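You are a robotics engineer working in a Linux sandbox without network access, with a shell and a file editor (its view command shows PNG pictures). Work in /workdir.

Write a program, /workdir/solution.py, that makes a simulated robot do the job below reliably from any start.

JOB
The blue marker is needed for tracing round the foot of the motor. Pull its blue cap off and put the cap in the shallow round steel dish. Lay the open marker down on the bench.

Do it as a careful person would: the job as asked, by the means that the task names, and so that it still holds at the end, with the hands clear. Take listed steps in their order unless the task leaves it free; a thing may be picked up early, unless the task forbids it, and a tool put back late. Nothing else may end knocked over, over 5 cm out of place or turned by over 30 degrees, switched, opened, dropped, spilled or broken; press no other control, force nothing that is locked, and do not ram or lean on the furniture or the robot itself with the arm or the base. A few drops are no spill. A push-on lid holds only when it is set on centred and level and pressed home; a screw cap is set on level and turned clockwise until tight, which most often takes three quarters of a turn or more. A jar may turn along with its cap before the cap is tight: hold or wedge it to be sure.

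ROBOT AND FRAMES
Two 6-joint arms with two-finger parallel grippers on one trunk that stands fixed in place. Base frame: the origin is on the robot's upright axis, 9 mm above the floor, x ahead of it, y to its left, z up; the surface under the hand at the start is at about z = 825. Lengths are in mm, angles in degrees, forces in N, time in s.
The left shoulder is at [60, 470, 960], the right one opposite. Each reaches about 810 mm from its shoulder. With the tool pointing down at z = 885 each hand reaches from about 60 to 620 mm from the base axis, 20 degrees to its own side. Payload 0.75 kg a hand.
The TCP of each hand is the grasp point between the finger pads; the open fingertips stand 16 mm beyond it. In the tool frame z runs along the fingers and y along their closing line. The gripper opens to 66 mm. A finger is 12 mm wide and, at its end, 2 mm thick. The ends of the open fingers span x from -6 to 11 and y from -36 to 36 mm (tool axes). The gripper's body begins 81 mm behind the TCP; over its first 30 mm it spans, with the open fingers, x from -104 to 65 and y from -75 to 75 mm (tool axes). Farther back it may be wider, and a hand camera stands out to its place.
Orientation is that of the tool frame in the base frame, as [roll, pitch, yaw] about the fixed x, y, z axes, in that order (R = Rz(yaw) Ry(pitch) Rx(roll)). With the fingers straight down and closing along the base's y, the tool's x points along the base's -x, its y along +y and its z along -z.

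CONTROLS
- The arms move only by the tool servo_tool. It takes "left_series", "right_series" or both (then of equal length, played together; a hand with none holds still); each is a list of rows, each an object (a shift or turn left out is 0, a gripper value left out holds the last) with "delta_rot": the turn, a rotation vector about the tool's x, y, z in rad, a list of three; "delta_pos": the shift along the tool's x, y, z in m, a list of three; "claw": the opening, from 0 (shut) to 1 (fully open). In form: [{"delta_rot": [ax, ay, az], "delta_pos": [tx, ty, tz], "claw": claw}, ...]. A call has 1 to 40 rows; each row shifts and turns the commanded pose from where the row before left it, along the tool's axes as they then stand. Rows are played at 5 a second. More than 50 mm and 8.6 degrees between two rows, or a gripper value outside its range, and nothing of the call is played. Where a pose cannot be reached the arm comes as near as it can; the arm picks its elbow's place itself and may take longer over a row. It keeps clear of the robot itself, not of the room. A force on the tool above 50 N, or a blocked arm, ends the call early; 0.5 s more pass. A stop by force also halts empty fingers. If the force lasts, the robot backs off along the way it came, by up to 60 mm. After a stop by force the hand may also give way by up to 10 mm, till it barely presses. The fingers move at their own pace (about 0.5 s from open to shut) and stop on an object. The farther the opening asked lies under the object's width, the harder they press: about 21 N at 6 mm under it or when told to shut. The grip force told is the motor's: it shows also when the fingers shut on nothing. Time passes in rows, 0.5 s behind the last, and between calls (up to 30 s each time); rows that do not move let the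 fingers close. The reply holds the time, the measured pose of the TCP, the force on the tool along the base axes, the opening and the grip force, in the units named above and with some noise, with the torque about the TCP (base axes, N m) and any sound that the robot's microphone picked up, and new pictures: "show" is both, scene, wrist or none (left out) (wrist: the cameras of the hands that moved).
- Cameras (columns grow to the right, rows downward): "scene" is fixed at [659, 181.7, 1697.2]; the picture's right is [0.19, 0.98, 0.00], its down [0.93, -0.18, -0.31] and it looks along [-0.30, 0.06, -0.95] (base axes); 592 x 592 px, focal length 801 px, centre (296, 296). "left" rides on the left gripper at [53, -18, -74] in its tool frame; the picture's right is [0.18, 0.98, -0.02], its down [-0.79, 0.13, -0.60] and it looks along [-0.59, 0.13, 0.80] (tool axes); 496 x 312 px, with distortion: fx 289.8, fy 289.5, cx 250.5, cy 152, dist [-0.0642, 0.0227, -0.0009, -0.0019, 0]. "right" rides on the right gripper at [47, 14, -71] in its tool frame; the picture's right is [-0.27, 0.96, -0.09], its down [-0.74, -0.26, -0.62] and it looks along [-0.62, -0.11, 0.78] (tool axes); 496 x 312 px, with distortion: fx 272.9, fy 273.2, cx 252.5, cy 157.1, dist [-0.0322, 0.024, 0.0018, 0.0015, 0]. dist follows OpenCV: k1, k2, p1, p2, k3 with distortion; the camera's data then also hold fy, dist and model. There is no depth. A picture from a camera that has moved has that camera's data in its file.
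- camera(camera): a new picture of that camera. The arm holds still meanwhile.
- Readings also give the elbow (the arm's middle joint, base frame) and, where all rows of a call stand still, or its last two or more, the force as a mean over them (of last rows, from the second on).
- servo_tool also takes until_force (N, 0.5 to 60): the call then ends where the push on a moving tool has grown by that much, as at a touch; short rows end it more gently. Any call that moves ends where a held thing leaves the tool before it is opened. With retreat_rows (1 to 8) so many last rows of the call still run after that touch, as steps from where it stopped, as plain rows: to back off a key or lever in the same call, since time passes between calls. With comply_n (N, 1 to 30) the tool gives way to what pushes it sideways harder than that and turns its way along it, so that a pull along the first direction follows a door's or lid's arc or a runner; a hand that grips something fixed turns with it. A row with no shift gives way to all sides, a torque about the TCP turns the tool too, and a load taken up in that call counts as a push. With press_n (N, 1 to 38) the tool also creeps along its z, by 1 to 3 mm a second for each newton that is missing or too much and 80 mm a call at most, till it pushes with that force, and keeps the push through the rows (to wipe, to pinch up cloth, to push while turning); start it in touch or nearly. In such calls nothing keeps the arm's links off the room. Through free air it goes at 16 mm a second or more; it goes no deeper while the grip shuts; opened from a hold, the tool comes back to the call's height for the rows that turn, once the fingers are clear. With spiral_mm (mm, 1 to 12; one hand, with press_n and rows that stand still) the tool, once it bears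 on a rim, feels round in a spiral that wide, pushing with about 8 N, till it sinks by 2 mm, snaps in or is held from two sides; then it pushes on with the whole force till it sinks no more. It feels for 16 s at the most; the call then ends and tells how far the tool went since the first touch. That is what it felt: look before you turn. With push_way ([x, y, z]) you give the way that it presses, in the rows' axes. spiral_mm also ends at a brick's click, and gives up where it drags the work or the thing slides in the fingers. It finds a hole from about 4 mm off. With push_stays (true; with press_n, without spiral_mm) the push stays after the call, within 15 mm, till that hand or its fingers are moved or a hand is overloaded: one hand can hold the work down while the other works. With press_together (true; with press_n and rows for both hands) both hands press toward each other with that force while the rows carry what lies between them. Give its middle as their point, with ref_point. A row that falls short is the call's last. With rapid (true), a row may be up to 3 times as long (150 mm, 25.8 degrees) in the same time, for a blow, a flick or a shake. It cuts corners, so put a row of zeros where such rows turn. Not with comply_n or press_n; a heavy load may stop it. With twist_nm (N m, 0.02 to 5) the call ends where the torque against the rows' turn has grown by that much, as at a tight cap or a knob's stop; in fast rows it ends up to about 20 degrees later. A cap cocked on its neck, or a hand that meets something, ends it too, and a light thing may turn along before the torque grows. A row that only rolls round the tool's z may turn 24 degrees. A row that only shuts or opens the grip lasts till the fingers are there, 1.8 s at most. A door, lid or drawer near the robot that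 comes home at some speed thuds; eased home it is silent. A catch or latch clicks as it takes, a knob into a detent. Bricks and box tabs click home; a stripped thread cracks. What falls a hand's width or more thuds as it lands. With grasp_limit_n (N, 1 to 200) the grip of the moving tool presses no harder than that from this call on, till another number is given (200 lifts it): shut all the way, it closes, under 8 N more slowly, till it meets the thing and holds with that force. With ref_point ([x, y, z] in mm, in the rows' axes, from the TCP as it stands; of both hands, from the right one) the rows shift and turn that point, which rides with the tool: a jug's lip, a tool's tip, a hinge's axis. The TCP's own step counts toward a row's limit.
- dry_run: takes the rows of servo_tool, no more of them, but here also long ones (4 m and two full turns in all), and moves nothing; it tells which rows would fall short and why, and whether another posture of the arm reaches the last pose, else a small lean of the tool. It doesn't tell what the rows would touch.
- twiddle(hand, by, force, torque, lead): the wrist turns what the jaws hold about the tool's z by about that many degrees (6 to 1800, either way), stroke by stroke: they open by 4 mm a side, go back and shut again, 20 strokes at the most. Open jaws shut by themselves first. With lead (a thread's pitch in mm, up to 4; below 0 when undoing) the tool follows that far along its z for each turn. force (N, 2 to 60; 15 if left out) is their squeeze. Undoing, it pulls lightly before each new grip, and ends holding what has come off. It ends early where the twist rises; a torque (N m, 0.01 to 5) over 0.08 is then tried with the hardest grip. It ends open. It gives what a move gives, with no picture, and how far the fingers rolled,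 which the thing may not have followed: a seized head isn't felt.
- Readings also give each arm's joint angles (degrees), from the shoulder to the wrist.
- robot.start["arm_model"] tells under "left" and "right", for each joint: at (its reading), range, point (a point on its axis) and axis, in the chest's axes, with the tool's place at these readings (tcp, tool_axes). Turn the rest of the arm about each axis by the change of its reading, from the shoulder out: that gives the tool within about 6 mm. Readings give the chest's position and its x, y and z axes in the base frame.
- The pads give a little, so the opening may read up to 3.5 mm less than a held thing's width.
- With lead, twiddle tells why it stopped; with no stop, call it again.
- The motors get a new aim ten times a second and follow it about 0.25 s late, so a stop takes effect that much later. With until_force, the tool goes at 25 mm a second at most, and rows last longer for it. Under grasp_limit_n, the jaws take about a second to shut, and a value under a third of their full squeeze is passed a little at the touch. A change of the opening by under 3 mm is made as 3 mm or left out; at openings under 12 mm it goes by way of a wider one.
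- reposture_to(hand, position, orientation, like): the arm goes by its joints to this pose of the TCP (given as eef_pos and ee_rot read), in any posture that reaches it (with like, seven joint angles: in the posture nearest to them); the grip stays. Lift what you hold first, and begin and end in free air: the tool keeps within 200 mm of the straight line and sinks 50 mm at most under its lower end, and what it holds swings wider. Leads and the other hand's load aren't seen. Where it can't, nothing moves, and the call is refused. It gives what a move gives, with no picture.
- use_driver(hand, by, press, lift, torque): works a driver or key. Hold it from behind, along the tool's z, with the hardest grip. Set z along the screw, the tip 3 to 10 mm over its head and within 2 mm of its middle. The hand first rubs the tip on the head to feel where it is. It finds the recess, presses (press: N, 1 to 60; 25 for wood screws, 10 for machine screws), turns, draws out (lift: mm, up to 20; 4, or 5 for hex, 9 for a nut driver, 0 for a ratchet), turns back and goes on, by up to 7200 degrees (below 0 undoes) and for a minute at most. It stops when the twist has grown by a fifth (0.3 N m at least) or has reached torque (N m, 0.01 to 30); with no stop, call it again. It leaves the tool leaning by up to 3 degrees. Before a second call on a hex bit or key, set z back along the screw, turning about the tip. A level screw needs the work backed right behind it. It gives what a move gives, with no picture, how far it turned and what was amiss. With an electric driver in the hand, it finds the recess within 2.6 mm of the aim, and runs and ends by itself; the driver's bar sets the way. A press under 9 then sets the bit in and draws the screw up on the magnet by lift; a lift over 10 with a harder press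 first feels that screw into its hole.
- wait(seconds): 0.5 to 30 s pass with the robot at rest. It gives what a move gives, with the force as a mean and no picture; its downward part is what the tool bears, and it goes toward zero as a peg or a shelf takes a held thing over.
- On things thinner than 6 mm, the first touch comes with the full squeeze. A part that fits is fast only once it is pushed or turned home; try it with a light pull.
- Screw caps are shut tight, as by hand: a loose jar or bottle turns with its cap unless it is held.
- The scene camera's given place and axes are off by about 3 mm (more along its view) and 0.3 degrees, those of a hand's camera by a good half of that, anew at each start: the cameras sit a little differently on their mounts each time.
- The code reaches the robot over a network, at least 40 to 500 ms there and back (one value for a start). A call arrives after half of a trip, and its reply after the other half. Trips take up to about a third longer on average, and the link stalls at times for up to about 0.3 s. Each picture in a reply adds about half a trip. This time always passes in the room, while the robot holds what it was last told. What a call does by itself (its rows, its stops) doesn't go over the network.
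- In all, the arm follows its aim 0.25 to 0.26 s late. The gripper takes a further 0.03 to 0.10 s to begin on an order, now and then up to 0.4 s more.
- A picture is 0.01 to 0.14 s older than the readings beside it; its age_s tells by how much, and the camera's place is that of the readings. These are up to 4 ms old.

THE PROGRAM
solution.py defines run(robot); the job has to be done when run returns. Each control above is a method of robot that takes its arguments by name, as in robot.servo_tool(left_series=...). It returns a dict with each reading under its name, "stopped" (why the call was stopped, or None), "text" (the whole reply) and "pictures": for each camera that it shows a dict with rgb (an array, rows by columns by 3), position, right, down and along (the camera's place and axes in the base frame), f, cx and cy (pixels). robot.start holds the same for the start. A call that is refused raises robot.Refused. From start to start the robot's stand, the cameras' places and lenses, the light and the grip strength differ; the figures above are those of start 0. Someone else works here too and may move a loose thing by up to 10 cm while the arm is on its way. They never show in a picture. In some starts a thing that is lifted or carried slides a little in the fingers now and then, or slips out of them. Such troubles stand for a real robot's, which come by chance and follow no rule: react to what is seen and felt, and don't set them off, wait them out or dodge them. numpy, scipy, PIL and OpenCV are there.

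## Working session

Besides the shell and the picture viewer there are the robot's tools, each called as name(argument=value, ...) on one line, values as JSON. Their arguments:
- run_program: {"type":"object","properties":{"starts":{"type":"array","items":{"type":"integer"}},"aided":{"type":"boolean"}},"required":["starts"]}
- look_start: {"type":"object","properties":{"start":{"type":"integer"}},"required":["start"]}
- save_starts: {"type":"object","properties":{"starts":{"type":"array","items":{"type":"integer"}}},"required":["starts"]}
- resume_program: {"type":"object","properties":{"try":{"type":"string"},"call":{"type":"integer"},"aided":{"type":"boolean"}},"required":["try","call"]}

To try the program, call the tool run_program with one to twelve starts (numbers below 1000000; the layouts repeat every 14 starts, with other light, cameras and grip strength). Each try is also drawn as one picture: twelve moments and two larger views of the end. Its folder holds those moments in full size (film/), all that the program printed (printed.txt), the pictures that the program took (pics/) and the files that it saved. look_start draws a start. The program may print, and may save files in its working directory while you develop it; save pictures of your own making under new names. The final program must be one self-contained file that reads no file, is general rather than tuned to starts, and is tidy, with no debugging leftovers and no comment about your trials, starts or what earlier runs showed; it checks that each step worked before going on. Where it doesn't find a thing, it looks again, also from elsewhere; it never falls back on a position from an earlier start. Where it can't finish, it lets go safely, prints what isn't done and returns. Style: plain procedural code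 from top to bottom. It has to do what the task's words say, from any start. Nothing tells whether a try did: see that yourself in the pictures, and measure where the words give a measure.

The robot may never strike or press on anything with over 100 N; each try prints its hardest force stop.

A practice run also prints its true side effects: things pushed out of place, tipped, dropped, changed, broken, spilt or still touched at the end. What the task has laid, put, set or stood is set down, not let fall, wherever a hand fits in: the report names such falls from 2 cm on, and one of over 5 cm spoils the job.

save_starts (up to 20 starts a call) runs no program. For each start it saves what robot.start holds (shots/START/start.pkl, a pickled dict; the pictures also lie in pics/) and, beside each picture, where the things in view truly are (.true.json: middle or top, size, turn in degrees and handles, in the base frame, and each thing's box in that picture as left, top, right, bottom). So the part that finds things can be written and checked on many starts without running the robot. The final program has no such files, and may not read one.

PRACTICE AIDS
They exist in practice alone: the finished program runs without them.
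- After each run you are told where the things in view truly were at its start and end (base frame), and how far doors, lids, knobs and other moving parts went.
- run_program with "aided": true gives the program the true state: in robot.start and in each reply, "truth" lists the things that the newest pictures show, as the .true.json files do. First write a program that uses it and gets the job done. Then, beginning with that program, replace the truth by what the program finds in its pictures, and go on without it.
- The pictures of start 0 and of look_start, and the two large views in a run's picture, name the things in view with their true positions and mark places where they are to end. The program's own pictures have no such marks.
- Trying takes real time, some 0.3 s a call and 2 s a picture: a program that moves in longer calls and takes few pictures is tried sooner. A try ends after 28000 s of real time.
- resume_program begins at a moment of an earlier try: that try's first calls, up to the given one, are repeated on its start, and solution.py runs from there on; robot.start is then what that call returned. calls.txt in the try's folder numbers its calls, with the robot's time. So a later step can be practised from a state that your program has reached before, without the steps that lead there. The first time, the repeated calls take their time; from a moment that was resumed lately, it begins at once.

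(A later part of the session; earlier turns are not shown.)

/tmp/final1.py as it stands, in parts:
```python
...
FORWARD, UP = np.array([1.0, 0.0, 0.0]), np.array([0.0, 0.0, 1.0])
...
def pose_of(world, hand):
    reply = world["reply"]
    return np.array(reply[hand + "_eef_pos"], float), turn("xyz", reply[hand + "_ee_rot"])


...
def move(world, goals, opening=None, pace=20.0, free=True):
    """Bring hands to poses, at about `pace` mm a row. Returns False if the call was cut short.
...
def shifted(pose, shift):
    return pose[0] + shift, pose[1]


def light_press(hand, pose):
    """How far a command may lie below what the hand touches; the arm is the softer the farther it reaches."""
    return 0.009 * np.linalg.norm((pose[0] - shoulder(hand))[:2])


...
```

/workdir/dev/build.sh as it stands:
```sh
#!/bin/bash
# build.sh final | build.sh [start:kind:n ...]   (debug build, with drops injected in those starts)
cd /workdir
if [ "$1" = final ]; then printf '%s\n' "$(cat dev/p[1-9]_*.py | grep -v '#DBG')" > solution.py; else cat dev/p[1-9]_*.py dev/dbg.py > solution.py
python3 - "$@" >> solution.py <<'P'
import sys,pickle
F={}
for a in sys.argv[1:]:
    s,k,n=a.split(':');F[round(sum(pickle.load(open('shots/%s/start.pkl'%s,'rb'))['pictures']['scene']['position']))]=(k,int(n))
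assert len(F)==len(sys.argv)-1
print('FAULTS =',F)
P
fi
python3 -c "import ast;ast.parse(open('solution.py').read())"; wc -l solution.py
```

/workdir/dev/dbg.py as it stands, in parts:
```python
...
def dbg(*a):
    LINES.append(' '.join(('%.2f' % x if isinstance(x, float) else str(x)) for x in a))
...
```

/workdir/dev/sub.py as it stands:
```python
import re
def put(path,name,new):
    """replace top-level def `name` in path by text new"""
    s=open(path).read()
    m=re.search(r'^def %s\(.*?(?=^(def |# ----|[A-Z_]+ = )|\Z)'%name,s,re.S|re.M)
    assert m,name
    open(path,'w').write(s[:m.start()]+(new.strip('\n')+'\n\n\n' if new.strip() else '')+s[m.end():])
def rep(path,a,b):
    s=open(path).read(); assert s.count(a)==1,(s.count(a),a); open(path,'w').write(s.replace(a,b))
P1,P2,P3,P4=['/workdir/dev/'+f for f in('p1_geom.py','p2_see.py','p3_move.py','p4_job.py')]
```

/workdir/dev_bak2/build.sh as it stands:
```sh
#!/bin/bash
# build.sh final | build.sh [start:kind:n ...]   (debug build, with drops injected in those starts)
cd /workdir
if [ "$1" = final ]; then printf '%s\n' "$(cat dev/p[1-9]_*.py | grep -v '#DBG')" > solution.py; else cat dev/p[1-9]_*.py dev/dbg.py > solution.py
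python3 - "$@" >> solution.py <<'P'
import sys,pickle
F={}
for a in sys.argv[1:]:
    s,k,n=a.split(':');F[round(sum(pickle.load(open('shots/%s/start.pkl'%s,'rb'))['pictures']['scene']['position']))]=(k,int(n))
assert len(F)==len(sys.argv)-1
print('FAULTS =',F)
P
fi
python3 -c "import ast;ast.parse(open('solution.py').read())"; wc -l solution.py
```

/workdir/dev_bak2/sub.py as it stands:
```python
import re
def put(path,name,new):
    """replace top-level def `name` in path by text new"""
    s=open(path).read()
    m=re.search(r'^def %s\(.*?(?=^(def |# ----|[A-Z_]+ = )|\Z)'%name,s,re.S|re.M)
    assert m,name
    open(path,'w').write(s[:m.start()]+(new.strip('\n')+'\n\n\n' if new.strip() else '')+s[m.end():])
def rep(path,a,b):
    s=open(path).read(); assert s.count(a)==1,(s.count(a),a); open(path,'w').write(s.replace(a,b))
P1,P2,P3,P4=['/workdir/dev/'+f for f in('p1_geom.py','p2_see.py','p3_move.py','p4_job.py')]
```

```bash
cd /workdir; cat dev/p4_job.py; cat dev/ease.py; cat dev/dbg.py
```

```text
# ---------------------------------------------------------------- gripping

def grip_axes(hand, forward, lean, roll, skew=0.0):
    """Tool axes for a grip across a rod: leaning along it, rolled and skewed to the hand's own side."""
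    angles = np.broadcast_arrays(-skew * SIDE[hand], -roll * SIDE[hand], 180.0 - lean)
    return axes_along(forward) @ turn("ZXY", np.array(angles).T)


def grip_pose(point, axes, grip):
    return point - axes @ grip, axes


def outward(hand, place):
    return unit((place - shoulder(hand)) * [1, 1, 0])


def lean_of(held):
    return np.degrees(np.arctan(-held["axis"][2] / held["axis"][0]))


def away_from(axis, pose):
    """The way from a rod's axis straight out toward the hand that grips it."""
    return unit(axis * (pose[1][:, 2] @ axis) - pose[1][:, 2])


def holder_of(world, kind):
    return next((hand for hand, rod in world["held"].items() if rod and rod["kind"] == kind), None)


def clearance(world, hand, poses, floor):
    """For a stack of poses: how near the hand's body and camera come to the dish's rim or the bench."""
    balls = np.vstack([HAND_BALLS, np.r_[world["camera"][hand], 14]])
    centres = poses[0][:, None] + balls[:, :3] @ poses[1].swapaxes(1, 2)
    rim, radius = world["dish"]
    beside = np.linalg.norm((centres - rim)[..., :2], axis=2) - radius
    above = np.maximum(centres[..., 2] - rim[2], 0)
    return np.min(np.minimum(np.hypot(beside, above), centres[..., 2] - floor) - balls[:, 3], axis=1)


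def plan_grip(world, hand, rod, parts, skews, wanted_lean=None):
    """The best pose for the fingertips round a lying rod: within reach, clear of the dish, little turned."""
    lean, roll, skew, part = np.array(list(itertools.product(range(8, 47, 2), range(-15, 16, 3), skews, parts))).T
    poses = grip_pose(point_on(rod, part[:, None]), grip_axes(hand, rod["axis"], lean, roll, skew), TIP_GRIP)
    room, over = clearance(world, hand, poses, middle(rod)[2] + 5), overreach(hand, poses)
    wanted_lean = wanted_lean or (12 if rod["kind"] == "cap" else 33)
    cost = (((lean - wanted_lean) / 4) ** 2 + (roll / 8) ** 2 + (np.sin(np.radians(skew)) / 0.09) ** 2
            + ((part - parts[0]) / 0.03) ** 2 + (2 * over) ** 2 + ((25 - room).clip(0) / 4) ** 2)
    k = cost.argmin()
    dbg('plan', hand, 'lean %d roll %d skew %d part %.2f cost %d room %d over %.1f' % (lean[k], roll[k], skew[k], part[k], cost[k], room[k], over[k]))  #DBG
    return (poses[0][k], poses[1][k]), part[k], skew[k]


def close_on(world, hand, rod, grip):
    """Shut the fingers on a rod and note how it lies in them."""
    set_opening(world, hand, 0, grasp_limit_n=FULL_GRIP)
    if not EMPTY_OPENING < opening_of(world, hand) < 0.18 * rod["length"]:
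        set_opening(world, hand, 36)
        return False
    rod = rod_in_tool(rod, pose_of(world, hand))
    part = (grip - rod["rear"]) @ rod["axis"] / rod["length"]
    axis = unit(rod["axis"] * [1, 0, 1])
    world["held"][hand] = dict(rod, axis=axis, rear=grip - part * rod["length"] * axis, part=part)
    dbg('held', hand, float(part), 'off', point_on(rod, part) - grip, 'lean', float(lean_of(world["held"][hand])))  #DBG
    return True


def rise(world, hand):
    """Take a hand that is low over the bench up to where it can travel."""
    for height, back, pace in ((65, 6, 10), (125, 40, 20)):
        pose = pose_of(world, hand)
        climb = world["level"] + height - pose[0][2]
        if climb > 25:
            move(world, {hand: shifted(pose, climb * UP - back * outward(hand, pose[0]))}, pace=pace)


def stand_back(world, hands):
    """Take hands out of the way: empty ones to their shoulders, loaded ones aside over the bench."""
    goals = {}
    for hand in hands:
        rise(world, hand)
        if world["held"][hand]:
            goal = world["meeting"] + [-40, ASIDE * SIDE[hand], 30], grip_axes(hand, FORWARD, 15, 40)
        else:
            goal = np.array([270, 400 * SIDE[hand], world["level"] + 210]), turn("ZY", [-20 * SIDE[hand], 165])
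        if np.linalg.norm((goal[0] - pose_of(world, hand)[0])[:2]) > 25:
            goals[hand] = goal
    if goals:
        move(world, goals, opening=FULL_OPENING, pace=28)


# ---------------------------------------------------------------- finding things

def nearest_hand(hands, place):
    return min(hands, key=lambda hand: np.linalg.norm(place - shoulder(hand)))


def look_at(world, hand, place, height, behind=0.8):
    """A picture of a place from a hand's camera, taken from as near to it as the arm gets."""
    way = outward(hand, place)
    position = place - behind * height * way
    position[2] = world["level"] + height
    reach = np.linalg.norm((position - shoulder(hand))[:2])
    poses = [(position + (other - reach) * way, turn("ZY", [heading(way), 165])) for other in range(200, 660, 10)]
    pose = min(poses, key=lambda pose: np.linalg.norm(pose[0] - position) + 50 * overreach(hand, pose))
    move(world, {hand: pose}, opening=FULL_OPENING, pace=28)
    return photo(world, hand)


def search_places(world):
    """Places from which the hands' cameras cover the bench within reach."""
    return [np.array([x, y, world["level"]]) for x, y in
            ((620, 0), (640, 250), (660, 480), (420, 250), (420, 0), (420, -250), (660, -480), (640, -250))]


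def loose_rods(world, picture, kind, covers=()):
    """What a picture shows of this kind, leaving out what a hand holds and what has the wrong size."""
    rods, eye = lying_rods(picture, kind, world["level"], covers), picture["position"]
    for hand, held in world["held"].items():
        if held:
            toward = middle(rod_in_base(held, pose_of(world, hand))) - eye
            rods = [rod for rod in rods if np.linalg.norm(np.cross(unit(middle(rod) - eye), toward)) > 75]
    dbg('  loose', kind, [(middle(r).round().tolist(), round(r["length"]), r["dbg"]) for r in rods])  #DBG
    if world["length"]:
        rods = [rod for rod in rods if 0.78 < rod["length"] / world["length"] < 1.45]
    return rods


def search(world, kind, hands=SIDE):
    """Find a thing that lies about. Returns the free hand next to it and the rod in its readings, or None."""
    stand_back(world, SIDE)
    scene = photo(world, "scene")
    free = [hand for hand in hands if not world["held"][hand]]
    sightings = loose_rods(world, scene, kind)[:2]
    for place, sighting in itertools.zip_longest([middle(rod) for rod in sightings] + search_places(world), sightings):
        for height in (190, 130):
            hand = nearest_hand(free, place)
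            stand_back(world, [OTHER[hand]])
            picture = look_at(world, hand, place, height)
            rods = loose_rods(world, picture, kind, finger_covers(world, hand))
            if not rods:
                break
            length = world["length"] or USUAL_LENGTH
            if sighting and not world["length"]:
                length, miss = length_from_two_views(scene, sighting, picture, rods[0])
                dbg('two views', float(length), float(miss))  #DBG
                if miss > 35:
                    return None
            rod = rescaled(picture, rods[0], length / rods[0]["length"])
            place = middle(rod)
            if not world["length"]:
                world["level"] = place[2]
            dbg_fit(world, hand, picture, [], rod, rod, 1, [], 0, 0)  #DBG
        else:
            world["length"] = length
            world["dish"] = find_dish(scene, world["level"] + RIM_HEIGHT, world["dish"]) or world["dish"]
            return hand, rod
    return None


def sight_dish(world, hand, place):
    """Look for the dish about a place, by the scene camera and by a hand's, from near and from farther back."""
    height = world["level"] + RIM_HEIGHT
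    for behind in (0.4, 1.1):
        picture = look_at(world, hand, place, 190, behind)
        dish = find_dish(photo(world, "scene"), height, world["dish"]) or find_dish(picture, height, world["dish"])
        if dish:
            world["dish"] = dish
            return True
    return False


def search_dish(world):
    for place in search_places(world):
        hand = nearest_hand(SIDE, place)
        stand_back(world, [OTHER[hand]])
        if sight_dish(world, hand, place):
            return


# ---------------------------------------------------------------- handling things

def plan_pick(world, hand, rod):
    """The best grip of a lying rod, either way round, or None if this hand cannot get at it."""
    parts = [CAP_PART] if rod["kind"] == "cap" else [MIDDLE_PART, MIDDLE_PART + 0.04, REAR_PART]
    plan = plan_grip(world, hand, rod, parts, np.r_[SKEWS, SKEWS + 180])
    return plan if reachable(hand, plan[0]) else None


def pick_up(world, hand, rod):
    """Take a lying rod with the fingertips and lift it.

    Two close looks check that it still lies there, less strictly each time it had to be found anew.
    A slow, light pinch draws it into line; then the fingers settle on the bench and grip.
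    """
    plan = plan_pick(world, hand, rod)
    if not plan:
        return False
    pose, part, skew = plan
    skews = SKEWS + 180 * (skew > 90)
    move(world, {hand: shifted(pose, 100 * UP - 35 * outward(hand, pose[0]))})
    for height, back, opening, shift in ((48, 15, FULL_OPENING, (6, 10, 8)), (22, 0, 34, 4)):
        move(world, {hand: shifted(pose, height * UP - back * outward(hand, pose[0]))}, opening=opening, pace=12)
        rod = sight_rod(world, hand, rod, shift, 3, worst=world["worst_fit"])
        if not rod:
            world["worst_fit"] *= 1.6
            return False
        pose = plan_grip(world, hand, rod, [part], skews)[0]
    if not sink_to_touch(world, hand, shifted(pose, 8 * UP), 30):
        return False
    rod = sight_rod(world, hand, rod, 3, 2) or rod
    set_opening(world, hand, 0, grasp_limit_n=GENTLE_GRIP)
    settled = shifted(pose_of(world, hand), -min(8, 1.45 * light_press(hand, pose)) * UP)
    move(world, {hand: settled}, opening=opening_of(world, hand) + 5, free=False)
    if not close_on(world, hand, rod, TIP_GRIP):
        return False
    if not world["spot"]:
        rod = rod_in_base(world["held"][hand], pose_of(world, hand))
        world["spot"] = hand, point_on(rod, MIDDLE_PART), unit(rod["axis"] * [1, 1, 0])
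        world["meeting"] = np.array([max(world["dish"][0][0] + 45, 445), 0, world["level"] + 140])
    rise(world, hand)
    return bool(world["held"][hand])


def plan_release(world, hand, rod):
    """The pose in which what a hand holds comes to lie as this rod."""
    held = world["held"][hand]
    return plan_grip(world, hand, rod, [held["part"]], [0 if held["axis"][0] < 0 else 180], lean_of(held) + 2.5)[0]


def lying_aside(world, hand):
    """What a hand holds, as it would lie on the bench beside the dish, within easy reach."""
    held, (rim, radius) = world["held"][hand], world["dish"]
    place = np.array([rim[0], ASIDE * SIDE[hand], world["level"] + 25])
    if abs(place[1] - rim[1]) < radius + 80:
        place[1] = rim[1] + (radius + 80) * SIDE[hand]
    return make_rod(held["kind"], place, -np.sign(held["axis"][0]) * FORWARD, held["length"])


def hover_over(world, hand, rod):
    """Bring what a hand holds to just above this rod. Returns the pose for setting it down there."""
    pose = plan_release(world, hand, rod)
    for height, back in ((world["level"] + 120 - pose[0][2], 35), (50, 0)):
        if world["held"][hand]:
            move(world, {hand: shifted(pose, height * UP - back * outward(hand, pose[0]))})
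    return pose


def set_down(world, hand, pose):
    """Lower what a hand holds till it touches, and leave it there."""
    if not world["held"][hand] or not sink_to_touch(world, hand, shifted(pose, 20 * UP), 50):
        return False
    world["held"][hand] = None
    set_opening(world, hand, 0.14 * world["length"] + 10)
    rise(world, hand)
    return True


def let_go(world, hand):
    """Leave a rod to the other hand."""
    pose, held = pose_of(world, hand), world["held"][hand]
    if held and world["held"][OTHER[hand]]:
        world["held"][hand] = None
        set_opening(world, hand, 44)
        move(world, {hand: shifted(pose, 70 * away_from(pose[1] @ held["axis"], pose))})


def plan_meeting(world, hand, part, lean):
    """Where the other hand is to hold its rod out, and from where this one first looks at it.

    The rod points ahead between the hands, turned so that no wrist is straight or twisted far.
    """
    holder = OTHER[hand]
    held = world["held"][holder]
    place = np.r_[min(world["meeting"][0], 495), world["meeting"][1:]]
    plans = []
    for swing, shift in itertools.product(range(-8, 25, 4), (0, 15, -15, 30)):
        ahead = turn("z", SIDE[hand] * swing)[:, 0]
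        offer = grip_pose(place + shift * FORWARD, grip_axes(holder, ahead, lean_of(held), MEET_ROLL),
                          point_on(held, (part + held["part"]) / 2))
        rod, axes = rod_in_base(held, offer), grip_axes(hand, ahead, lean, MEET_ROLL)
        view = grip_pose(point_on(rod, 0.4 + 0.25 * part), axes, np.array([-52.0, 0, 95]))
        grip = grip_pose(point_on(rod, part), axes, PAD_GRIP)
        cost = overreach(hand, shifted(grip, 50 * ahead)) + abs(shift) / 5 + abs(swing) / 20
        for each, pose in ((holder, offer), (hand, view), (hand, grip)):
            twist, bend = joints_of_pose(each, pose)[3:5]
            cost += 3 * overreach(each, pose) + max(0, 27 - bend) ** 2 / 10 + (SIDE[each] * twist / 30 + 3) ** 2
        plans.append((cost, offer, view))
    return min(plans, key=lambda plan: plan[0])[1:]


def take_over(world, hand, part=None, lean=10, grip=PAD_GRIP):
    """Grip the rod that the other hand holds out; with no part given, where its barrel is free."""
    holder = OTHER[hand]
    held = world["held"][holder]
    if not held:
        return False
    part = part or (REAR_PART if held["part"] > 0.33 else middle_part("barrel"))
    offer, view = plan_meeting(world, hand, part, lean)
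    if not move(world, {hand: view, holder: offer}, opening=FULL_OPENING):
        return False
    dbg([joints_of_pose(h, pose_of(world, h)).astype(int) for h in SIDE])  #DBG
    rod = sight_rod(world, hand, rod_in_base(held, offer), 20, 8)
    for back in (30, 0, 0, None):
        if not rod or not world["held"][holder]:
            return False
        axes = grip_axes(hand, np.sign(rod["axis"][0]) * rod["axis"], lean, MEET_ROLL)
        pose = grip_pose(point_on(rod, part), axes, grip)
        miss = np.linalg.norm(pose[0] - pose_of(world, hand)[0])
        if miss < 4 or back is None:
            return miss < 9 and close_on(world, hand, rod, grip)
        move(world, {hand: shifted(pose, back * away_from(rod["axis"], pose))}, opening=50, pace=12)
        rod = sight_rod(world, hand, rod, 4, 3)


def fetch(world, hand, rod):
    """Pick a rod up. Where only the other hand gets at it, that one hands its load over and looks for itself."""
    other = OTHER[hand]
    if plan_pick(world, hand, rod) or not plan_pick(world, other, rod):
        return pick_up(world, hand, rod)
    if holder_of(world, "barrel") == other and take_over(world, hand):
        let_go(world, other)
    found = not world["held"][other] and search(world, rod["kind"], [other])
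    return bool(found) and pick_up(world, *found)


def pull_apart(world, hand):
    """Draw the cap in this hand off the barrel in the other. Returns whether the two parted."""
    holder, held = OTHER[hand], world["held"]
    starts = {each: pose_of(world, each) for each in SIDE}
    axis = unit(sum(starts[each][1] @ held[each]["axis"] for each in SIDE))
    parted = False
    for stroke in (35, 50):
        move(world, {hand: shifted(starts[hand], stroke * axis), holder: shifted(starts[holder], -stroke * axis)},
             pace=3, free=False)
        gained = (pose_of(world, hand)[0] - starts[hand][0] - pose_of(world, holder)[0] + starts[holder][0]) @ axis
        clear = gained > 50 and all(held.values())
        parted = parted or clear or "pop" in str(world["reply"].get("heard"))
        if clear or not all(held.values()):
            break
    for each, kind in ((hand, "cap"), (holder, "barrel")):
        if parted and held[each]:
            held[each]["kind"] = kind
    return parted


# ---------------------------------------------------------------- the job
# Each step starts from whatever the hands hold by then, so it can be tried again.

def uncap(world):
    """Pick the marker up, get its barrel into one hand and its cap into the one nearer the dish, and pull."""
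    held = world["held"]
    if not any(held.values()):
        found = search(world, "marker")
        if found and not world["dish"]:
            search_dish(world)
            return False
        if not found or not fetch(world, *found):
            return False
    hand = nearest_hand(SIDE, world["dish"][0])
    holder = OTHER[hand]
    if not held[holder] and not take_over(world, holder):
        return False
    if held[hand] and held[hand]["part"] < CAP_PART - 0.08:
        let_go(world, hand)
    if not held[hand] and not take_over(world, hand, CAP_PART):
        return False
    if all(held.values()) and pull_apart(world, hand):
        return True
    if all(held.values()):
        let_go(world, holder if held[holder]["part"] > 0.33 else hand)
    return False


def lies_in(dish, rod):
    return np.linalg.norm((middle(rod) - dish[0])[:2]) < dish[1] - 10


def stow_cap(world):
    """Set the cap down in the middle of the dish and see that it lies there."""
    stand_back(world, [hand for hand in SIDE if hand != holder_of(world, "cap")])
    if not holder_of(world, "barrel"):
        found = search(world, "barrel")
        barrel_first = found and (lies_in(world["dish"], found[1]) or not holder_of(world, "cap"))
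        if barrel_first and not fetch(world, *found):
            return False
    if not holder_of(world, "cap"):
        found = search(world, "cap")
        if found and lies_in(world["dish"], found[1]):
            return True
        if not found or not fetch(world, *found):
            return False
    hand = holder_of(world, "cap")
    rise(world, hand)
    stand_back(world, [OTHER[hand]])
    if not sight_dish(world, hand, world["dish"][0]) or not world["held"][hand]:
        return False
    place = world["dish"][0] - 22 * UP
    axis = -np.sign(world["held"][hand]["axis"][0]) * outward(hand, place)
    cap = make_rod("cap", place, axis, world["length"])
    pose = hover_over(world, hand, cap)
    dish = find_dish(photo(world, "scene"), world["dish"][0][2], world["dish"])
    if dish and np.linalg.norm(dish[0] - world["dish"][0]) > 30:
        world["dish"] = dish
        return False
    if not set_down(world, hand, pose):
        return False
    sight_dish(world, hand, place)
    cap = sight_rod(world, hand, cap, (20, 20, 8), 30)
    return bool(cap) and lies_in(world["dish"], cap)


def lay_marker(world):
    """Lay the open marker where it was taken from, by the hand that took it, and see that it lies there."""
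    if not holder_of(world, "barrel"):
        found = search(world, "barrel")
        if not found or not fetch(world, *found):
            return False
    hand, place, axis = world["spot"]
    if not world["held"][hand] and not take_over(world, hand, lean=30, grip=TIP_GRIP):
        return False
    let_go(world, OTHER[hand])
    rise(world, hand)
    stand_back(world, [OTHER[hand]])
    held = world["held"][hand]
    if not held:
        return False
    way = -np.sign(held["axis"][0] * (axis @ outward(hand, place)))
    barrel = make_rod("barrel", place, way * axis, world["length"])
    if not reachable(hand, plan_release(world, hand, barrel)):
        barrel = lying_aside(world, hand)
    if not set_down(world, hand, hover_over(world, hand, barrel)):
        return False
    picture = look_at(world, hand, middle(barrel), 130)
    return bool(loose_rods(world, picture, "barrel", finger_covers(world, hand)))


def put_away(world):
    """Lay whatever the hands still hold on the bench, and take the hands clear."""
    if holder_of(world, "marker"):
        let_go(world, "left")
    stand_back(world, SIDE)
    for hand, _ in itertools.product(SIDE, range(3)):
        if world["held"][hand]:
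            set_down(world, hand, hover_over(world, hand, lying_aside(world, hand)))
    stand_back(world, SIDE)


def new_world(robot):
    """All that the program knows: of the arms, of what they hold, and of the things on the bench."""
    world = {"robot": robot, "reply": robot.start, "aim": {}, "trail": {}, "camera": {},
             "aim_guessed": dict.fromkeys(SIDE, False), "held": dict.fromkeys(SIDE),
             "length": None, "dish": None, "spot": None, "meeting": None, "worst_fit": 19.0}
    for hand in SIDE:
        position, axes = pose_of(world, hand)
        q = joints_of_pose(hand, (position, axes))
        sag = np.clip(q[1] + q[2] + q[4] - 180, 0, 1.3)
        world["aim"][hand] = pose_of_joints(hand, q - sag * np.array([0, 0.5, 0.5, 0, 0, 0]))
        world["trail"][hand] = FIRST_TRAIL.copy()
        picture = robot.start["pictures"][hand]
        world["camera"][hand] = (picture["position"] - 11 * picture["along"] - position) @ axes
    world["level"] = min(pose_of(world, hand)[0][2] for hand in SIDE) - 190
    return world


def run(robot):
    world = new_world(robot)
    steps = [(uncap, "pulling the cap off"), (stow_cap, "putting the cap in the dish"),
             (lay_marker, "laying the open marker down")]
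    for _ in range(ATTEMPTS):
        step, name = steps[0]
        dbg('STEP', name)  #DBG
        try:
            if step(world):
                steps.pop(0)
        except robot.Refused as refusal:
            print(f"A move was refused while {name}: {refusal}")
        if not steps:
            break
    try:
        put_away(world)
    except robot.Refused as refusal:
        print("The hands could not be taken clear:", refusal)
    print("Not done: " + "; ".join(name for _, name in steps) if steps else "Done.")
"""how far the ease-off after a touch really lifts the hand"""
import sys,pickle,numpy as np
sys.path.insert(0,'/tmp');import final1 as S
np.set_printoptions(precision=1,suppress=True,linewidth=200)
out=[]
for d in sys.argv[1:]:
    M=pickle.load(open(d+'/log.pkl','rb'))['moves'];k=0
    for a,b in zip(M,M[1:]):
        if a['hand']!=b['hand'] or b['free'] or a['free']: continue
        pa,pb=(S.pose_of_joints(m['hand'],m['q'])[0] for m in (a,b))
        if np.linalg.norm(pb-b['err']-pa-[0,0,1.2])<.15:
            out.append((pb[2]-pa[2],d[5:],k,a['q'][[1,2,4]],'lag',(a['cmd']-a['q'])[[1,2,4]],'lead',(b['cmd']-a['q'])[[1,2,4]],'dq',(b['q']-a['q'])[[1,2,4]],'way',np.array(b['way'])[[1,2,4]] if b['whole'] else 0));k+=1
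out.sort(key=lambda o:-o[0])
print(len(out),np.percentile([o[0] for o in out],[0,25,50,75,90,97]))
for o in out[:8]: print('%.1f'%o[0],*o[1:])


import pickle
np.set_printoptions(precision=1, suppress=True, linewidth=220)
LOG = {'moves': [], 'fits': [], 'replies': []}
LINES = []
ALL = []
def dbg(*a):
    LINES.append(' '.join(('%.2f' % x if isinstance(x, float) else str(x)) for x in a))
def dbg_move(world, hand, goal, aim, way, short, free, whole):
    r = world['reply']; p = pose_of(world, hand)
    LOG['moves'].append(dict(hand=hand, q=joints_of_pose(hand, p), cmd=joints_of_pose(hand, aim), way=way, short=short, free=free, whole=whole, err=p[0] - goal[0], t=r['time']))
    dbg('#%d t%.0f' % (len(LOG['replies']), r['time']), hand[0], goal[0], 'err', p[0] - goal[0], 'lag', joints_of_pose(hand, aim) - joints_of_pose(hand, p), 'F', np.round(r[hand + '_force']).astype(int), 'op', r[hand + '_opening'], '' if whole else ('CUT', r['stopped']))
def dbg_fit(world, hand, picture, edge, guess, rod, share, covers, shift, swing):
    im = cv2.resize(np.ascontiguousarray(picture['rgb'][..., ::-1]), None, fx=1, fy=1)
    for r, c in ((guess, (0, 0, 255)), (rod, (0, 255, 0))):
        cv2.polylines(im, [cv2.convexHull((project(picture, rod_surface(r)) * 16).astype(np.int32))], True, c, 1, cv2.LINE_AA, 4)
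    for e in edge[::3]: cv2.circle(im, (int(e[0] + .5), int(e[1] + .5)), 0, (0, 255, 255), -1)
    cv2.imwrite('fit%03d.png' % len(LOG['replies']), im)
    t = rod_in_tool(rod, pose_of(world, hand))
    LOG['fits'].append(dict(hand=hand, picture=picture, guess=guess, rod=rod, covers=covers, shift=shift, swing=swing, pose=pose_of(world, hand), n=len(LOG['replies'])))
    dbg('  fit#%d' % len(LOG['replies']), hand[0], rod['kind'], middle(rod), 'moved', middle(rod) - middle(guess), 'head %.1f dip %.1f' % (heading(rod['axis']), np.degrees(np.arcsin(rod['axis'][2]))), 'share', float(share), 'tool', point_on(t, .5), np.round(t['axis'] * 100))
class Spy:
    def __init__(self, robot): self.r = robot; self.start = robot.start; self.Refused = robot.Refused
    def __getattr__(self, name):
        def call(**kw):
            if name == 'servo_tool': inject(self.r, kw)
            r = getattr(self.r, name)(**kw)
            LOG['replies'].append(r)
            extra = [l for l in r['text'].split('\n') if not l.startswith(('time', 'left_', 'right_', 'chest', 'pictures', 'taken', 'stops so far')) and 'joints allow' not in l and l.strip()]
            if extra: dbg('  TEXT', extra)
            if r.get('truth'):
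                now = ' '.join('%s %s %d/%d' % (t['name'][-4:], np.array(t['centre']).astype(int), t['yaw'], t['tilt']) for t in r['truth'] if 'marker' in t['name'] or 'dish' in t['name'])
                if now != LOG.get('last'): dbg('  truth', now)
                LOG['last'] = now
            return r
        return call
BOX = {'n': 0}
real_new_world = new_world
def new_world(robot):
    BOX['w'] = real_new_world(robot); return BOX['w']
def inject(robot, kw):
    w = BOX['w']; key = round(sum(LOG['start']['pictures']['scene']['position']))
    if key not in FAULTS: return
    kind, n = FAULTS[key]
    hands = [h for h in SIDE if w['held'][h] and w['held'][h]['kind'] == kind]
    if len(hands) == 1 and len(kw.get(hands[0] + '_series', [])) > 3:
        BOX['n'] += 1
        if BOX['n'] == n:
            dbg('INJECT drop', kind, pose_of(w, hands[0])[0])
            robot.servo_tool(**{hands[0] + '_series': [{'claw': .6}, {}, {}, {}, {}, {'claw': 0}, {}, {}]})
real_run = run
def run(robot):
    LOG['start'] = robot.start
    try:
        real_run(Spy(robot))
    finally:
        open('dbg.txt', 'w').write('\n'.join(LINES) + '\n')
        pickle.dump(LOG, open('log.pkl', 'wb'))
real_pick_up = pick_up
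def pick_up(world, hand, rod):
    kind, n = FAULTS.get(round(sum(LOG['start']['pictures']['scene']['position'])), (None, 0))
    if kind == 'shift' and not BOX.get('shifted'):
        BOX['shifted'] = True
        dx, dy, yaw = [(35, 0, 0), (-30, -5, 0), (10, -45, -20), (70, -10, 0)][n]
        rod = make_rod(rod['kind'], middle(rod) + [dx, dy, 0], turn('z', yaw) @ rod['axis'], rod['length'])
        dbg('INJECT shift', dx, dy, yaw)
    return real_pick_up(world, hand, rod)
```

```bash
cd /workdir; cat dev/p1_geom.py; ls runs; ls runs/022* | head -40; cat dev/sum.py
```

```text
"""Uncap the blue marker, put the cap in the steel dish, lay the marker on the bench.

Lengths are in mm and angles in degrees. A pose is (position, 3x3 axes). A "rod" is the
marker or a part of it: a dict with its kind, the place of the marker's rear end, the unit
axis from there toward the cap, and the length of the whole capped marker.
"""
import itertools

import cv2
import numpy as np
from scipy.optimize import least_squares
from scipy.spatial.transform import Rotation

SIDE = {"left": 1, "right": -1}
OTHER = {"left": "right", "right": "left"}
FORWARD, UP = np.array([1.0, 0.0, 0.0]), np.array([0.0, 0.0, 1.0])
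SPOKES = np.array([[np.cos(angle), np.sin(angle), 0] for angle in np.radians(np.arange(0, 360, 5))])

# The arm: link lengths, the bend of the upper arm, and the joint ranges that are used.
UPPER_ARM, FOREARM, HAND, BEND = 305.85, 300.0, 200.0, 11.227
JOINT_MIN = np.array([-150.0, -80.0, 20.0, -165.0, 8.0, -168.0])
JOINT_MAX = np.array([150.0, 69.0, 165.0, 165.0, 122.0, 168.0])
JOINT_ROOM = np.array([5.0, 3.5, 16.0, 8.0, 8.0, 8.0])
# What the joints are first taken to trail their commands by, turning down and turning up.
FIRST_TRAIL = np.array([[-0.2, 0.0, -1.1, -0.4, -0.3, -0.3], [0.2, 0.3, 0.1, 0.4, 0.3, 0.3]])

# The hand: where a rod's axis lies in a grip off the bench and in one in the air, and
# balls (x, y, z, radius) round the parts that stand out, all in the tool's axes.
FULL_OPENING, EMPTY_OPENING = 66.0, 4.0
GENTLE_GRIP, FULL_GRIP = 7, 100
TIP_GRIP, PAD_GRIP = np.array([3.5, 0.0, 9.0]), np.array([2.5, 0.0, 5.0])
HAND_BALLS = np.array([[x, y, -83, 18] for x in (-12, 12) for y in (-62, -30, 0, 30, 62)]
                      + [[x, y, -50, 13] for x in (-18, 22) for y in (-28, 28)] + [[-85, 0, -115, 32]], float)
# How askew a grip may be, how far the hands roll apart where they meet, and where a loaded hand waits.
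SKEWS = np.arange(-12, 13, 4)
MEET_ROLL = 66.0
ASIDE = 230.0

# Outlines as (place along the axis, radius), in parts of the capped marker's length.
OUTLINE = {
    "marker": np.array([[0.0, 0.059], [0.01, 0.064], [0.72, 0.066], [0.99, 0.060], [1.0, 0.054]]),
    "barrel": np.array([[0.0, 0.059], [0.01, 0.064], [0.68, 0.064], [0.92, 0.014]]),
    "cap": np.array([[0.706, 0.067], [0.99, 0.060], [1.0, 0.054]]),
}
LABEL = (0.13, 0.67)
REAR_PART, MIDDLE_PART, CAP_PART = 0.12, 0.53, 0.87
USUAL_LENGTH = 130.0
RIM_HEIGHT = 52.0
ATTEMPTS = 14


# ---------------------------------------------------------------- geometry

def unit(v):
    return v / np.linalg.norm(v, axis=-1, keepdims=True)


def turn(axes, angles):
    return Rotation.from_euler(axes, angles, degrees=True).as_matrix()


def heading(v):
    return np.degrees(np.arctan2(v[1], v[0]))


def axes_along(v):
    """Axes with x along v and y level."""
    return turn("ZY", [heading(v), -np.degrees(np.arctan2(v[2], np.hypot(v[0], v[1])))])


def shoulder(hand):
    return np.array([60.0, 470.0 * SIDE[hand], 960.0])


def pose_of_joints(hand, q):
    forearm = turn("ZY", [q[0], q[1] + q[2]])
    tool = forearm @ turn("ZYZ", q[3:])
    elbow = shoulder(hand) + UPPER_ARM * turn("ZY", [q[0], q[1] + BEND])[:, 2]
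    return elbow + FOREARM * forearm[:, 2] + HAND * tool[:, 2], tool


def joints_of_pose(hand, pose):
    """Joint angles for a pose, or for a stack of poses; too far a pose leaves the arm stretched."""
    x, y, z = (pose[0] - HAND * pose[1][..., 2] - shoulder(hand)).T
    cosine = (x * x + y * y + z * z - UPPER_ARM ** 2 - FOREARM ** 2) / (2 * UPPER_ARM * FOREARM)
    fold = np.arccos(np.clip(cosine, -1, 1))
    upper = np.arctan2(np.hypot(x, y), z) - np.arctan2(FOREARM * np.sin(fold), UPPER_ARM + FOREARM * np.cos(fold))
    waist = np.arctan2(y, x)
    m = turn("ZY", np.degrees([waist, upper + fold]).T).swapaxes(-1, -2) @ pose[1]
    return np.degrees([waist, upper, fold, np.arctan2(m[..., 1, 2], m[..., 0, 2]), np.arccos(m[..., 2, 2].clip(-1, 1)),
                       np.arctan2(m[..., 2, 1], -m[..., 2, 0])]).T + [0, -BEND, BEND, 0, 0, 0]


def point_on(rod, part):
    return rod["rear"] + part * rod["length"] * rod["axis"]


def middle_part(kind):
    return OUTLINE[kind][[0, -1], 0].mean()


def middle(rod):
    return point_on(rod, middle_part(rod["kind"]))


def make_rod(kind, centre, axis, length):
    return {"kind": kind, "rear": centre - middle_part(kind) * length * axis, "axis": axis, "length": length}


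def rod_in_tool(rod, pose):
    return dict(rod, rear=(rod["rear"] - pose[0]) @ pose[1], axis=rod["axis"] @ pose[1])


def rod_in_base(rod, pose):
    return dict(rod, rear=pose[0] + pose[1] @ rod["rear"], axis=pose[1] @ rod["axis"])


def rod_surface(rod):
    across = axes_along(rod["axis"])[:, 1:]
    angles = np.linspace(0, 2 * np.pi, 28, endpoint=False)
    ring = np.c_[np.cos(angles), np.sin(angles)] @ across.T * rod["length"]
    return np.vstack([point_on(rod, part) + radius * ring for part, radius in OUTLINE[rod["kind"]]])


002_start9
003_start1
004_start1
004_start4
005_start5
007_start2
008_start2
009_start2
010_start2
010_start4
010_start8
011_start0
011_start1
011_start3
011_start5
011_start6
011_start7
012_start10
012_start11
012_start12
012_start13
012_start5
012_start9
013_start12
013_start13
013_start21
014_start110
014_start111
014_start112
014_start114
014_start116
014_start120
015_start124
015_start125
015_start127
015_start129
015_start131
015_start132
015_start135
015_start137
016_start14
016_start15
016_start16
016_start17
016_start19
016_start20
017_start18
017_start19
017_start22
017_start24
017_start26
017_start27
018_start19
018_start22
018_start23
018_start24
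018_start25
018_start26
019_start200
019_start201
019_start202
019_start203
019_start204
019_start205
019_start206
019_start207
019_start208
019_start209
019_start210
019_start211
020_start14
020_start19
020_start20
020_start23
020_start25
021_start14
021_start19
021_start25
021_start26
021_start27
022_start1400
022_start1401
022_start1402
022_start1403
022_start1404
022_start1405
022_start1406
022_start1407
022_start1408
022_start1410
022_start1412
022_start1413
023_start1406
024_start1406
025_start1406
026_start1406
027_start1406
028_start1406
029_start1406
030_start1406
runs/022_start1400:
calls.txt
film
film.png
pics
printed.txt
solution.py

runs/022_start1401:
calls.txt
film
film.png
pics
printed.txt
solution.py

runs/022_start1402:
calls.txt
film
film.png
pics
printed.txt
solution.py

runs/022_start1403:
calls.txt
film
film.png
pics
printed.txt
solution.py

runs/022_start1404:
calls.txt
film
film.png
pics
printed.txt
solution.py

"""one compact block per run: anomalies only"""
import sys,re,pickle,numpy as np
for d in sys.argv[1:]:
    T=open(d+'/dbg.txt').read().split('\n');out=[]
    steps=[l.split()[1][:4] for l in T if l.startswith('STEP')]
    ops=[l.split()[4]+'/'+l.split()[5] for l in T if re.match(r'opening t\S+ \w+ 0 ',l)]
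    ops=' '.join(re.sub(r'(\.\d)0',r'\1',o) for o in ops)
    plans=[l.split() for l in T if l.startswith('plan')]
    dish=[l.split()[-1] if 'None' not in l else '-' for l in T if l.startswith('  dish')]
    print(d[5:],','.join(steps),'| pick',plans[2][1][0],*plans[2][3:8:2] if len(plans)>2 else '','|',ops,'| dish',*dish)
    for l in T:
        s=re.sub(' +',' ',l)
        if re.match(r'LOST|sight none',l) or 'CUT' in l or (l.startswith('  TEXT') and l!="  TEXT ['heard: pop']"): print('    ',s[:200])
        m=re.match(r' fit#(\d+).*moved \[([^\]]*)\].*share (\S+)',s)
        if m and (np.abs(np.fromstring(m[2],sep=' ')).max()>24 or float(m[3])<.85): print('    ',s[:110])
        m=re.match(r'held.*off \[([^\]]*)\]',s)
        if m and np.abs(np.fromstring(m[1],sep=' ')).max()>8: print('    ',s[:110])
```

```bash
cd /workdir; python3 dev/ease.py $(dirname $(ls runs/*/log.pkl runs/*/*/log.pkl 2>/dev/null) | tail -60) 2>&1 | tail -12
```

```text
175 [-0.2  0.2  0.3  0.9  2.5  3.6]
11.5 018_start23 3 [55.2 37.9 46.8] lag [-3.   0.3 -0.5] lead [-3.1 -1.9  0.7] dq [ 0.2 -2.4  1.5] way [-1.  -0.8  1. ]
8.1 015_start129 2 [51.5 39.7 63.1] lag [-1.9 -0.8  0.1] lead [-2.  -2.1  0.9] dq [ 0.2 -2.   1.5] way [-0.7 -1.   1. ]
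7.5 018_start25 3 [50.6 41.7 63.9] lag [-2.3  0.2 -0.5] lead [-2.5 -1.7  0.6] dq [-0.2 -1.   0.7] way [-1. -1.  1.]
4.3 015_start135 0 [57.3 35.  49.5] lag [ 0.1  1.4 -1.6] lead [-0.3 -1.   0.5] dq [ 0.6 -2.1  1.6] way [ 0.8 -0.9  1. ]
3.8 018_start22 0 [65.2 39.3 31.6] lag [ 1.  -1.2  0.2] lead [-1.7 -0.9  0.3] dq [ 0.1 -0.9  0.8] way [-0.2 -1.   1. ]
3.7 017_start18 3 [50.5 43.6 54.4] lag [-0.8  1.3 -0.8] lead [-1.5  0.8  0. ] dq [-0.  -0.9  1.6] way [ 0.7 -0.7  1. ]
3.1 019_start200 2 [55.2 39.  42.1] lag [ 0.8  0.6 -0.8] lead [-1.2  0.4 -0.4] dq [-0.1 -0.4  0.6] way [ 0.7 -0.6  1. ]
3.1 021_start26 3 [66.5 35.6 42.2] lag [ 0.3  0.7 -0.5] lead [-1.9  0.2 -0.2] dq [ 0.2 -1.1  1.1] way [-0.1  0.9  0. ]
```

```bash
cd /workdir/dev; python3 - <<'E'
from sub import *
put(P3,'sink_to_touch','''
def ease_off(world, hand):
    """Take the pressure off what a hand touches; where that lifts the hand clear, bring it back down."""
    touch = pose_of(world, hand)
    for lift in (1.2, 0, -4, -8):
        if not move(world, {hand: shifted(touch, lift * UP)}, pace=6, free=False):
            return False
        if pose_of(world, hand)[0][2] < touch[0][2] + 4:
            return True
        dbg('EASE over', float(pose_of(world, hand)[0][2] - touch[0][2]))  #DBG
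    return False


def sink_to_touch(world, hand, pose, most):
    """Sink from this pose in small steps till the hand no longer follows, then ease off."""
    step = light_press(hand, pose)
    heights = []
    for depth in np.arange(0, most + 3 * step, step):
        if not move(world, {hand: shifted(pose, -depth * UP)}, pace=6, free=False):
            return False
        heights.append(pose_of(world, hand)[0][2])
        if len(heights) > 2 and heights[-3] - heights[-1] < 0.8 * step and heights[-2] - heights[-1] < 0.5 * step:
            return ease_off(world, hand)
    return False
''')
E
sed -i "s/re.match(r'LOST|sight none',l)/re.match(r'LOST|sight none|EASE',l)/" sum.py
cd ..; bash dev/build.sh
```

```text
1102 solution.py
```

run_program(starts=[1406,2803,2804,2806,2809,2811])

```text
start 1406: the program ran to its end; ended at 157 s after 83 calls; force stops 0; side effects: none; picture: runs/031_start1406/film.png
truly, at the start (base frame, mm): blue marker middle [635.0, 132.0, 902.0], turned 104.0 degrees; steel parts dish middle [411.0, 131.0, 936.0], turned -84.0 degrees; yellow pliers middle [616.0, 210.0, 901.0], turned -147.0 degrees; pliers handle middle [615.0, 182.0, 901.0], turned to 0.0 degrees (shut 0.0, open 32.0); thin drill bit middle [593.0, 411.0, 914.0], turned 93.0 degrees; wide-head screw middle [579.0, 447.0, 916.0], turned 146.0 degrees; measuring jug middle [671.0, -168.0, 970.0], turned 170.0 degrees; spray can cap middle [714.0, 209.0, 1016.0], turned -166.0 degrees; spray button middle [714.0, 209.0, 1022.0], slid to -0.0 (shut 0.0, open 3.0); marker cap middle [688.0, 144.0, 902.0], turned 104.0 degrees; cutting oil can middle [714.0, 209.0, 953.0], turned -166.0 degrees
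truly, at the end (base frame, mm): blue marker middle [639.0, 124.0, 902.0], turned -79.0 degrees; marker cap middle [407.0, 142.0, 937.0], turned 46.0 degrees; steel parts dish middle [412.0, 129.0, 936.0], turned -84.0 degrees; wide-head screw middle [579.0, 447.0, 916.0], turned 146.0 degrees; thin drill bit middle [593.0, 411.0, 914.0], turned 93.0 degrees; short screw middle [581.0, 559.0, 916.0], turned -44.0 degrees; slim screw middle [653.0, 463.0, 915.0], turned -161.0 degrees; yellow pliers middle [616.0, 210.0, 901.0], turned -147.0 degrees
truly, parts that move: pliers handle turns from 0 (shut) to 32 (open) degrees: 0 at the start, 0 to 0 on the way, 0 at the end; spray button slides from 0 (shut) to 3 (open) mm: -0 at the start, -0 to -0 on the way, -0 at the end; drill torque collar turns from 0 (shut) to 300 (open) degrees: 120 at the start, 120 to 120 on the way, 120 at the end; drill chuck turns from 0 (shut) to 1440 (open) degrees: 1172.4 at the start, 1172.4 to 1172.4 on the way, 1172.4 at the end; drill battery release key turns from 0 (shut) to 12 (open) degrees: -0 at the start, -0 to -0 on the way, -0 at the end
Done.

start 2803: the program ran to its end; ended at 152 s after 83 calls; force stops 0; side effects: none; picture: runs/031_start2803/film.png
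truly, at the start (base frame, mm): blue marker middle [685.0, 274.0, 919.0], turned 105.0 degrees; steel parts dish middle [470.0, 249.0, 954.0], turned -99.0 degrees
truly, at the end (base frame, mm): blue marker middle [689.0, 273.0, 920.0], turned 105.0 degrees; steel parts dish middle [470.0, 249.0, 954.0], turned -99.0 degrees; marker cap middle [470.0, 239.0, 955.0], turned 61.0 degrees; yellow pliers middle [664.0, 353.0, 918.0], turned -145.0 degrees; thin drill bit middle [635.0, 556.0, 931.0], turned 95.0 degrees
truly, parts that move: pliers handle turns from 0 (shut) to 32 (open) degrees: 0 at the start, 0 to 0 on the way, 0 at the end; spray button slides from 0 (shut) to 3 (open) mm: -0 at the start, -0 to -0 on the way, -0 at the end; drill torque collar turns from 0 (shut) to 300 (open) degrees: 120 at the start, 120 to 120 on the way, 120 at the end; drill battery release key turns from 0 (shut) to 12 (open) degrees: -0 at the start, -0 to -0 on the way, -0 at the end; vice jaw slides from 0 (shut) to 86 (open) mm: 0 at the start, 0 to 0 on the way, 0 at the end
Done.

start 2804: the program ran to its end; ended at 142 s after 85 calls; force stops 0; side effects: none; picture: runs/031_start2804/film.png
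truly, at the start (base frame, mm): blue marker middle [754.0, 368.0, 900.0], turned 102.0 degrees; steel parts dish middle [528.0, 384.0, 932.0], turned -71.0 degrees
truly, at the end (base frame, mm): blue marker middle [762.0, 368.0, 900.0], turned 92.0 degrees; marker cap middle [529.0, 370.0, 933.0], turned 75.0 degrees; steel parts dish middle [528.0, 384.0, 932.0], turned -71.0 degrees
truly, parts that move: pliers handle turns from 0 (shut) to 32 (open) degrees: 0 at the start, 0 to 0 on the way, 0 at the end; spray button slides from 0 (shut) to 3 (open) mm: -0 at the start, -0 to -0 on the way, -0 at the end; drill battery release key turns from 0 (shut) to 12 (open) degrees: -0 at the start, -0 to -0 on the way, -0 at the end; drill torque collar turns from 0 (shut) to 300 (open) degrees: 120 at the start, 120 to 120 on the way, 120 at the end; vice jaw slides from 0 (shut) to 84 (open) mm: -0 at the start, -0 to -0 on the way, -0 at the end; vice screw bar turns from 0 (shut) to 200 (open) degrees: 0 at the start, 0 to 0 on the way, 0 at the end
Done.

start 2806: the program ran to its end; ended at 136 s after 82 calls; force stops 0; side effects: none; picture: runs/031_start2806/film.png
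truly, at the start (base frame, mm): blue marker middle [635.0, 132.0, 902.0], turned 104.0 degrees; steel parts dish middle [411.0, 131.0, 936.0], turned -84.0 degrees; yellow pliers middle [616.0, 210.0, 901.0], turned -147.0 degrees; pliers handle middle [615.0, 182.0, 901.0], turned to 0.0 degrees (shut 0.0, open 32.0); thin drill bit middle [593.0, 411.0, 914.0], turned 93.0 degrees; wide-head screw middle [579.0, 447.0, 916.0], turned 146.0 degrees; spray can cap middle [714.0, 209.0, 1016.0], turned -166.0 degrees; cutting oil can middle [714.0, 209.0, 953.0], turned -166.0 degrees; marker cap middle [688.0, 144.0, 902.0], turned 104.0 degrees; slim screw middle [653.0, 463.0, 915.0], turned -161.0 degrees; short screw middle [581.0, 559.0, 916.0], turned -44.0 degrees; measuring jug middle [671.0, -168.0, 970.0], turned 170.0 degrees
truly, at the end (base frame, mm): blue marker middle [641.0, 121.0, 902.0], turned 100.0 degrees; marker cap middle [403.0, 147.0, 937.0], turned 46.0 degrees; steel parts dish middle [411.0, 131.0, 936.0], turned -84.0 degrees; wide-head screw middle [579.0, 447.0, 916.0], turned 146.0 degrees; thin drill bit middle [593.0, 411.0, 914.0], turned 93.0 degrees; short screw middle [581.0, 559.0, 916.0], turned -44.0 degrees; slim screw middle [653.0, 463.0, 915.0], turned -161.0 degrees; yellow pliers middle [616.0, 210.0, 901.0], turned -147.0 degrees
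truly, parts that move: pliers handle turns from 0 (shut) to 32 (open) degrees: 0 at the start, 0 to 0 on the way, 0 at the end; spray button slides from 0 (shut) to 3 (open) mm: -0 at the start, -0 to -0 on the way, -0 at the end; drill torque collar turns from 0 (shut) to 300 (open) degrees: 120 at the start, 120 to 120 on the way, 120 at the end; drill battery release key turns from 0 (shut) to 12 (open) degrees: -0 at the start, -0 to -0 on the way, -0 at the end
Done.

start 2809: the program ran to its end; ended at 141 s after 83 calls; force stops 0; side effects: none; picture: runs/031_start2809/film.png
truly, at the start (base frame, mm): blue marker middle [752.0, -392.0, 896.0], turned 100.0 degrees; motor cord middle [737.0, 412.0, 915.0]; steel parts dish middle [539.0, -397.0, 928.0], turned -101.0 degrees
truly, at the end (base frame, mm): blue marker middle [759.0, -378.0, 896.0], turned 102.0 degrees; marker cap middle [540.0, -409.0, 930.0], turned 103.0 degrees; steel parts dish middle [541.0, -397.0, 928.0], turned -101.0 degrees
truly, parts that move: pliers handle turns from 0 (shut) to 32 (open) degrees: 0 at the start, 0 to 0 on the way, -0 at the end; spray button slides from 0 (shut) to 3 (open) mm: -0 at the start, -0 to -0 on the way, -0 at the end; drill torque collar turns from 0 (shut) to 300 (open) degrees: 120 at the start, 120 to 120 on the way, 120 at the end; black turntable top turns from 0 (shut) to 360 (open) degrees: -0 at the start, -0 to -0 on the way, -0 at the end; motor fan turns from 0 (shut) to 360 (open) degrees: 0 at the start, 0 to 0 on the way, 0 at the end; drill direction switch slides from -4 (shut) to 4 (open) mm: 4.2 at the start, 4.2 to 4.2 on the way, 4.2 at the end
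Done.

start 2811: the program ran to its end; ended at 142 s after 88 calls; force stops 0; side effects: none; picture: runs/031_start2811/film.png
truly, at the start (base frame, mm): blue marker middle [635.0, 185.0, 911.0], turned 99.0 degrees; steel parts dish middle [407.0, 202.0, 943.0], turned -104.0 degrees; yellow pliers middle [622.0, 266.0, 910.0], turned -151.0 degrees; pliers handle middle [618.0, 237.0, 910.0], turned to 0.0 degrees (shut 0.0, open 32.0); thin drill bit middle [614.0, 470.0, 924.0], turned 89.0 degrees; marker cap middle [688.0, 194.0, 912.0], turned 99.0 degrees; spray can cap middle [729.0, 259.0, 1027.0], turned -156.0 degrees; cutting oil can middle [729.0, 259.0, 963.0], turned -156.0 degrees
truly, at the end (base frame, mm): blue marker middle [642.0, 188.0, 911.0], turned 102.0 degrees; marker cap middle [405.0, 208.0, 945.0], turned 51.0 degrees; steel parts dish middle [406.0, 196.0, 943.0], turned -104.0 degrees; yellow pliers middle [622.0, 266.0, 910.0], turned -151.0 degrees; pliers handle middle [618.0, 237.0, 910.0], turned to 0.0 degrees (shut 0.0, open 32.0)
truly, parts that move: pliers handle turns from 0 (shut) to 32 (open) degrees: 0 at the start, 0 to 0 on the way, 0 at the end; spray button slides from 0 (shut) to 3 (open) mm: -0 at the start, -0 to -0 on the way, -0 at the end; drill trigger slides from 0 (shut) to 9 (open) mm: -0 at the start, -0 to -0 on the way, -0 at the end; drill torque collar turns from 0 (shut) to 300 (open) degrees: 120 at the start, 120 to 120 on the way, 120 at the end; drill chuck turns from 0 (shut) to 1440 (open) degrees: 1172.4 at the start, 1172.4 to 1172.4 on the way, 1172.4 at the end; vice jaw slides from 0 (shut) to 85 (open) mm: -0 at the start, -0 to -0 on the way, -0 at the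 end
Done.
```

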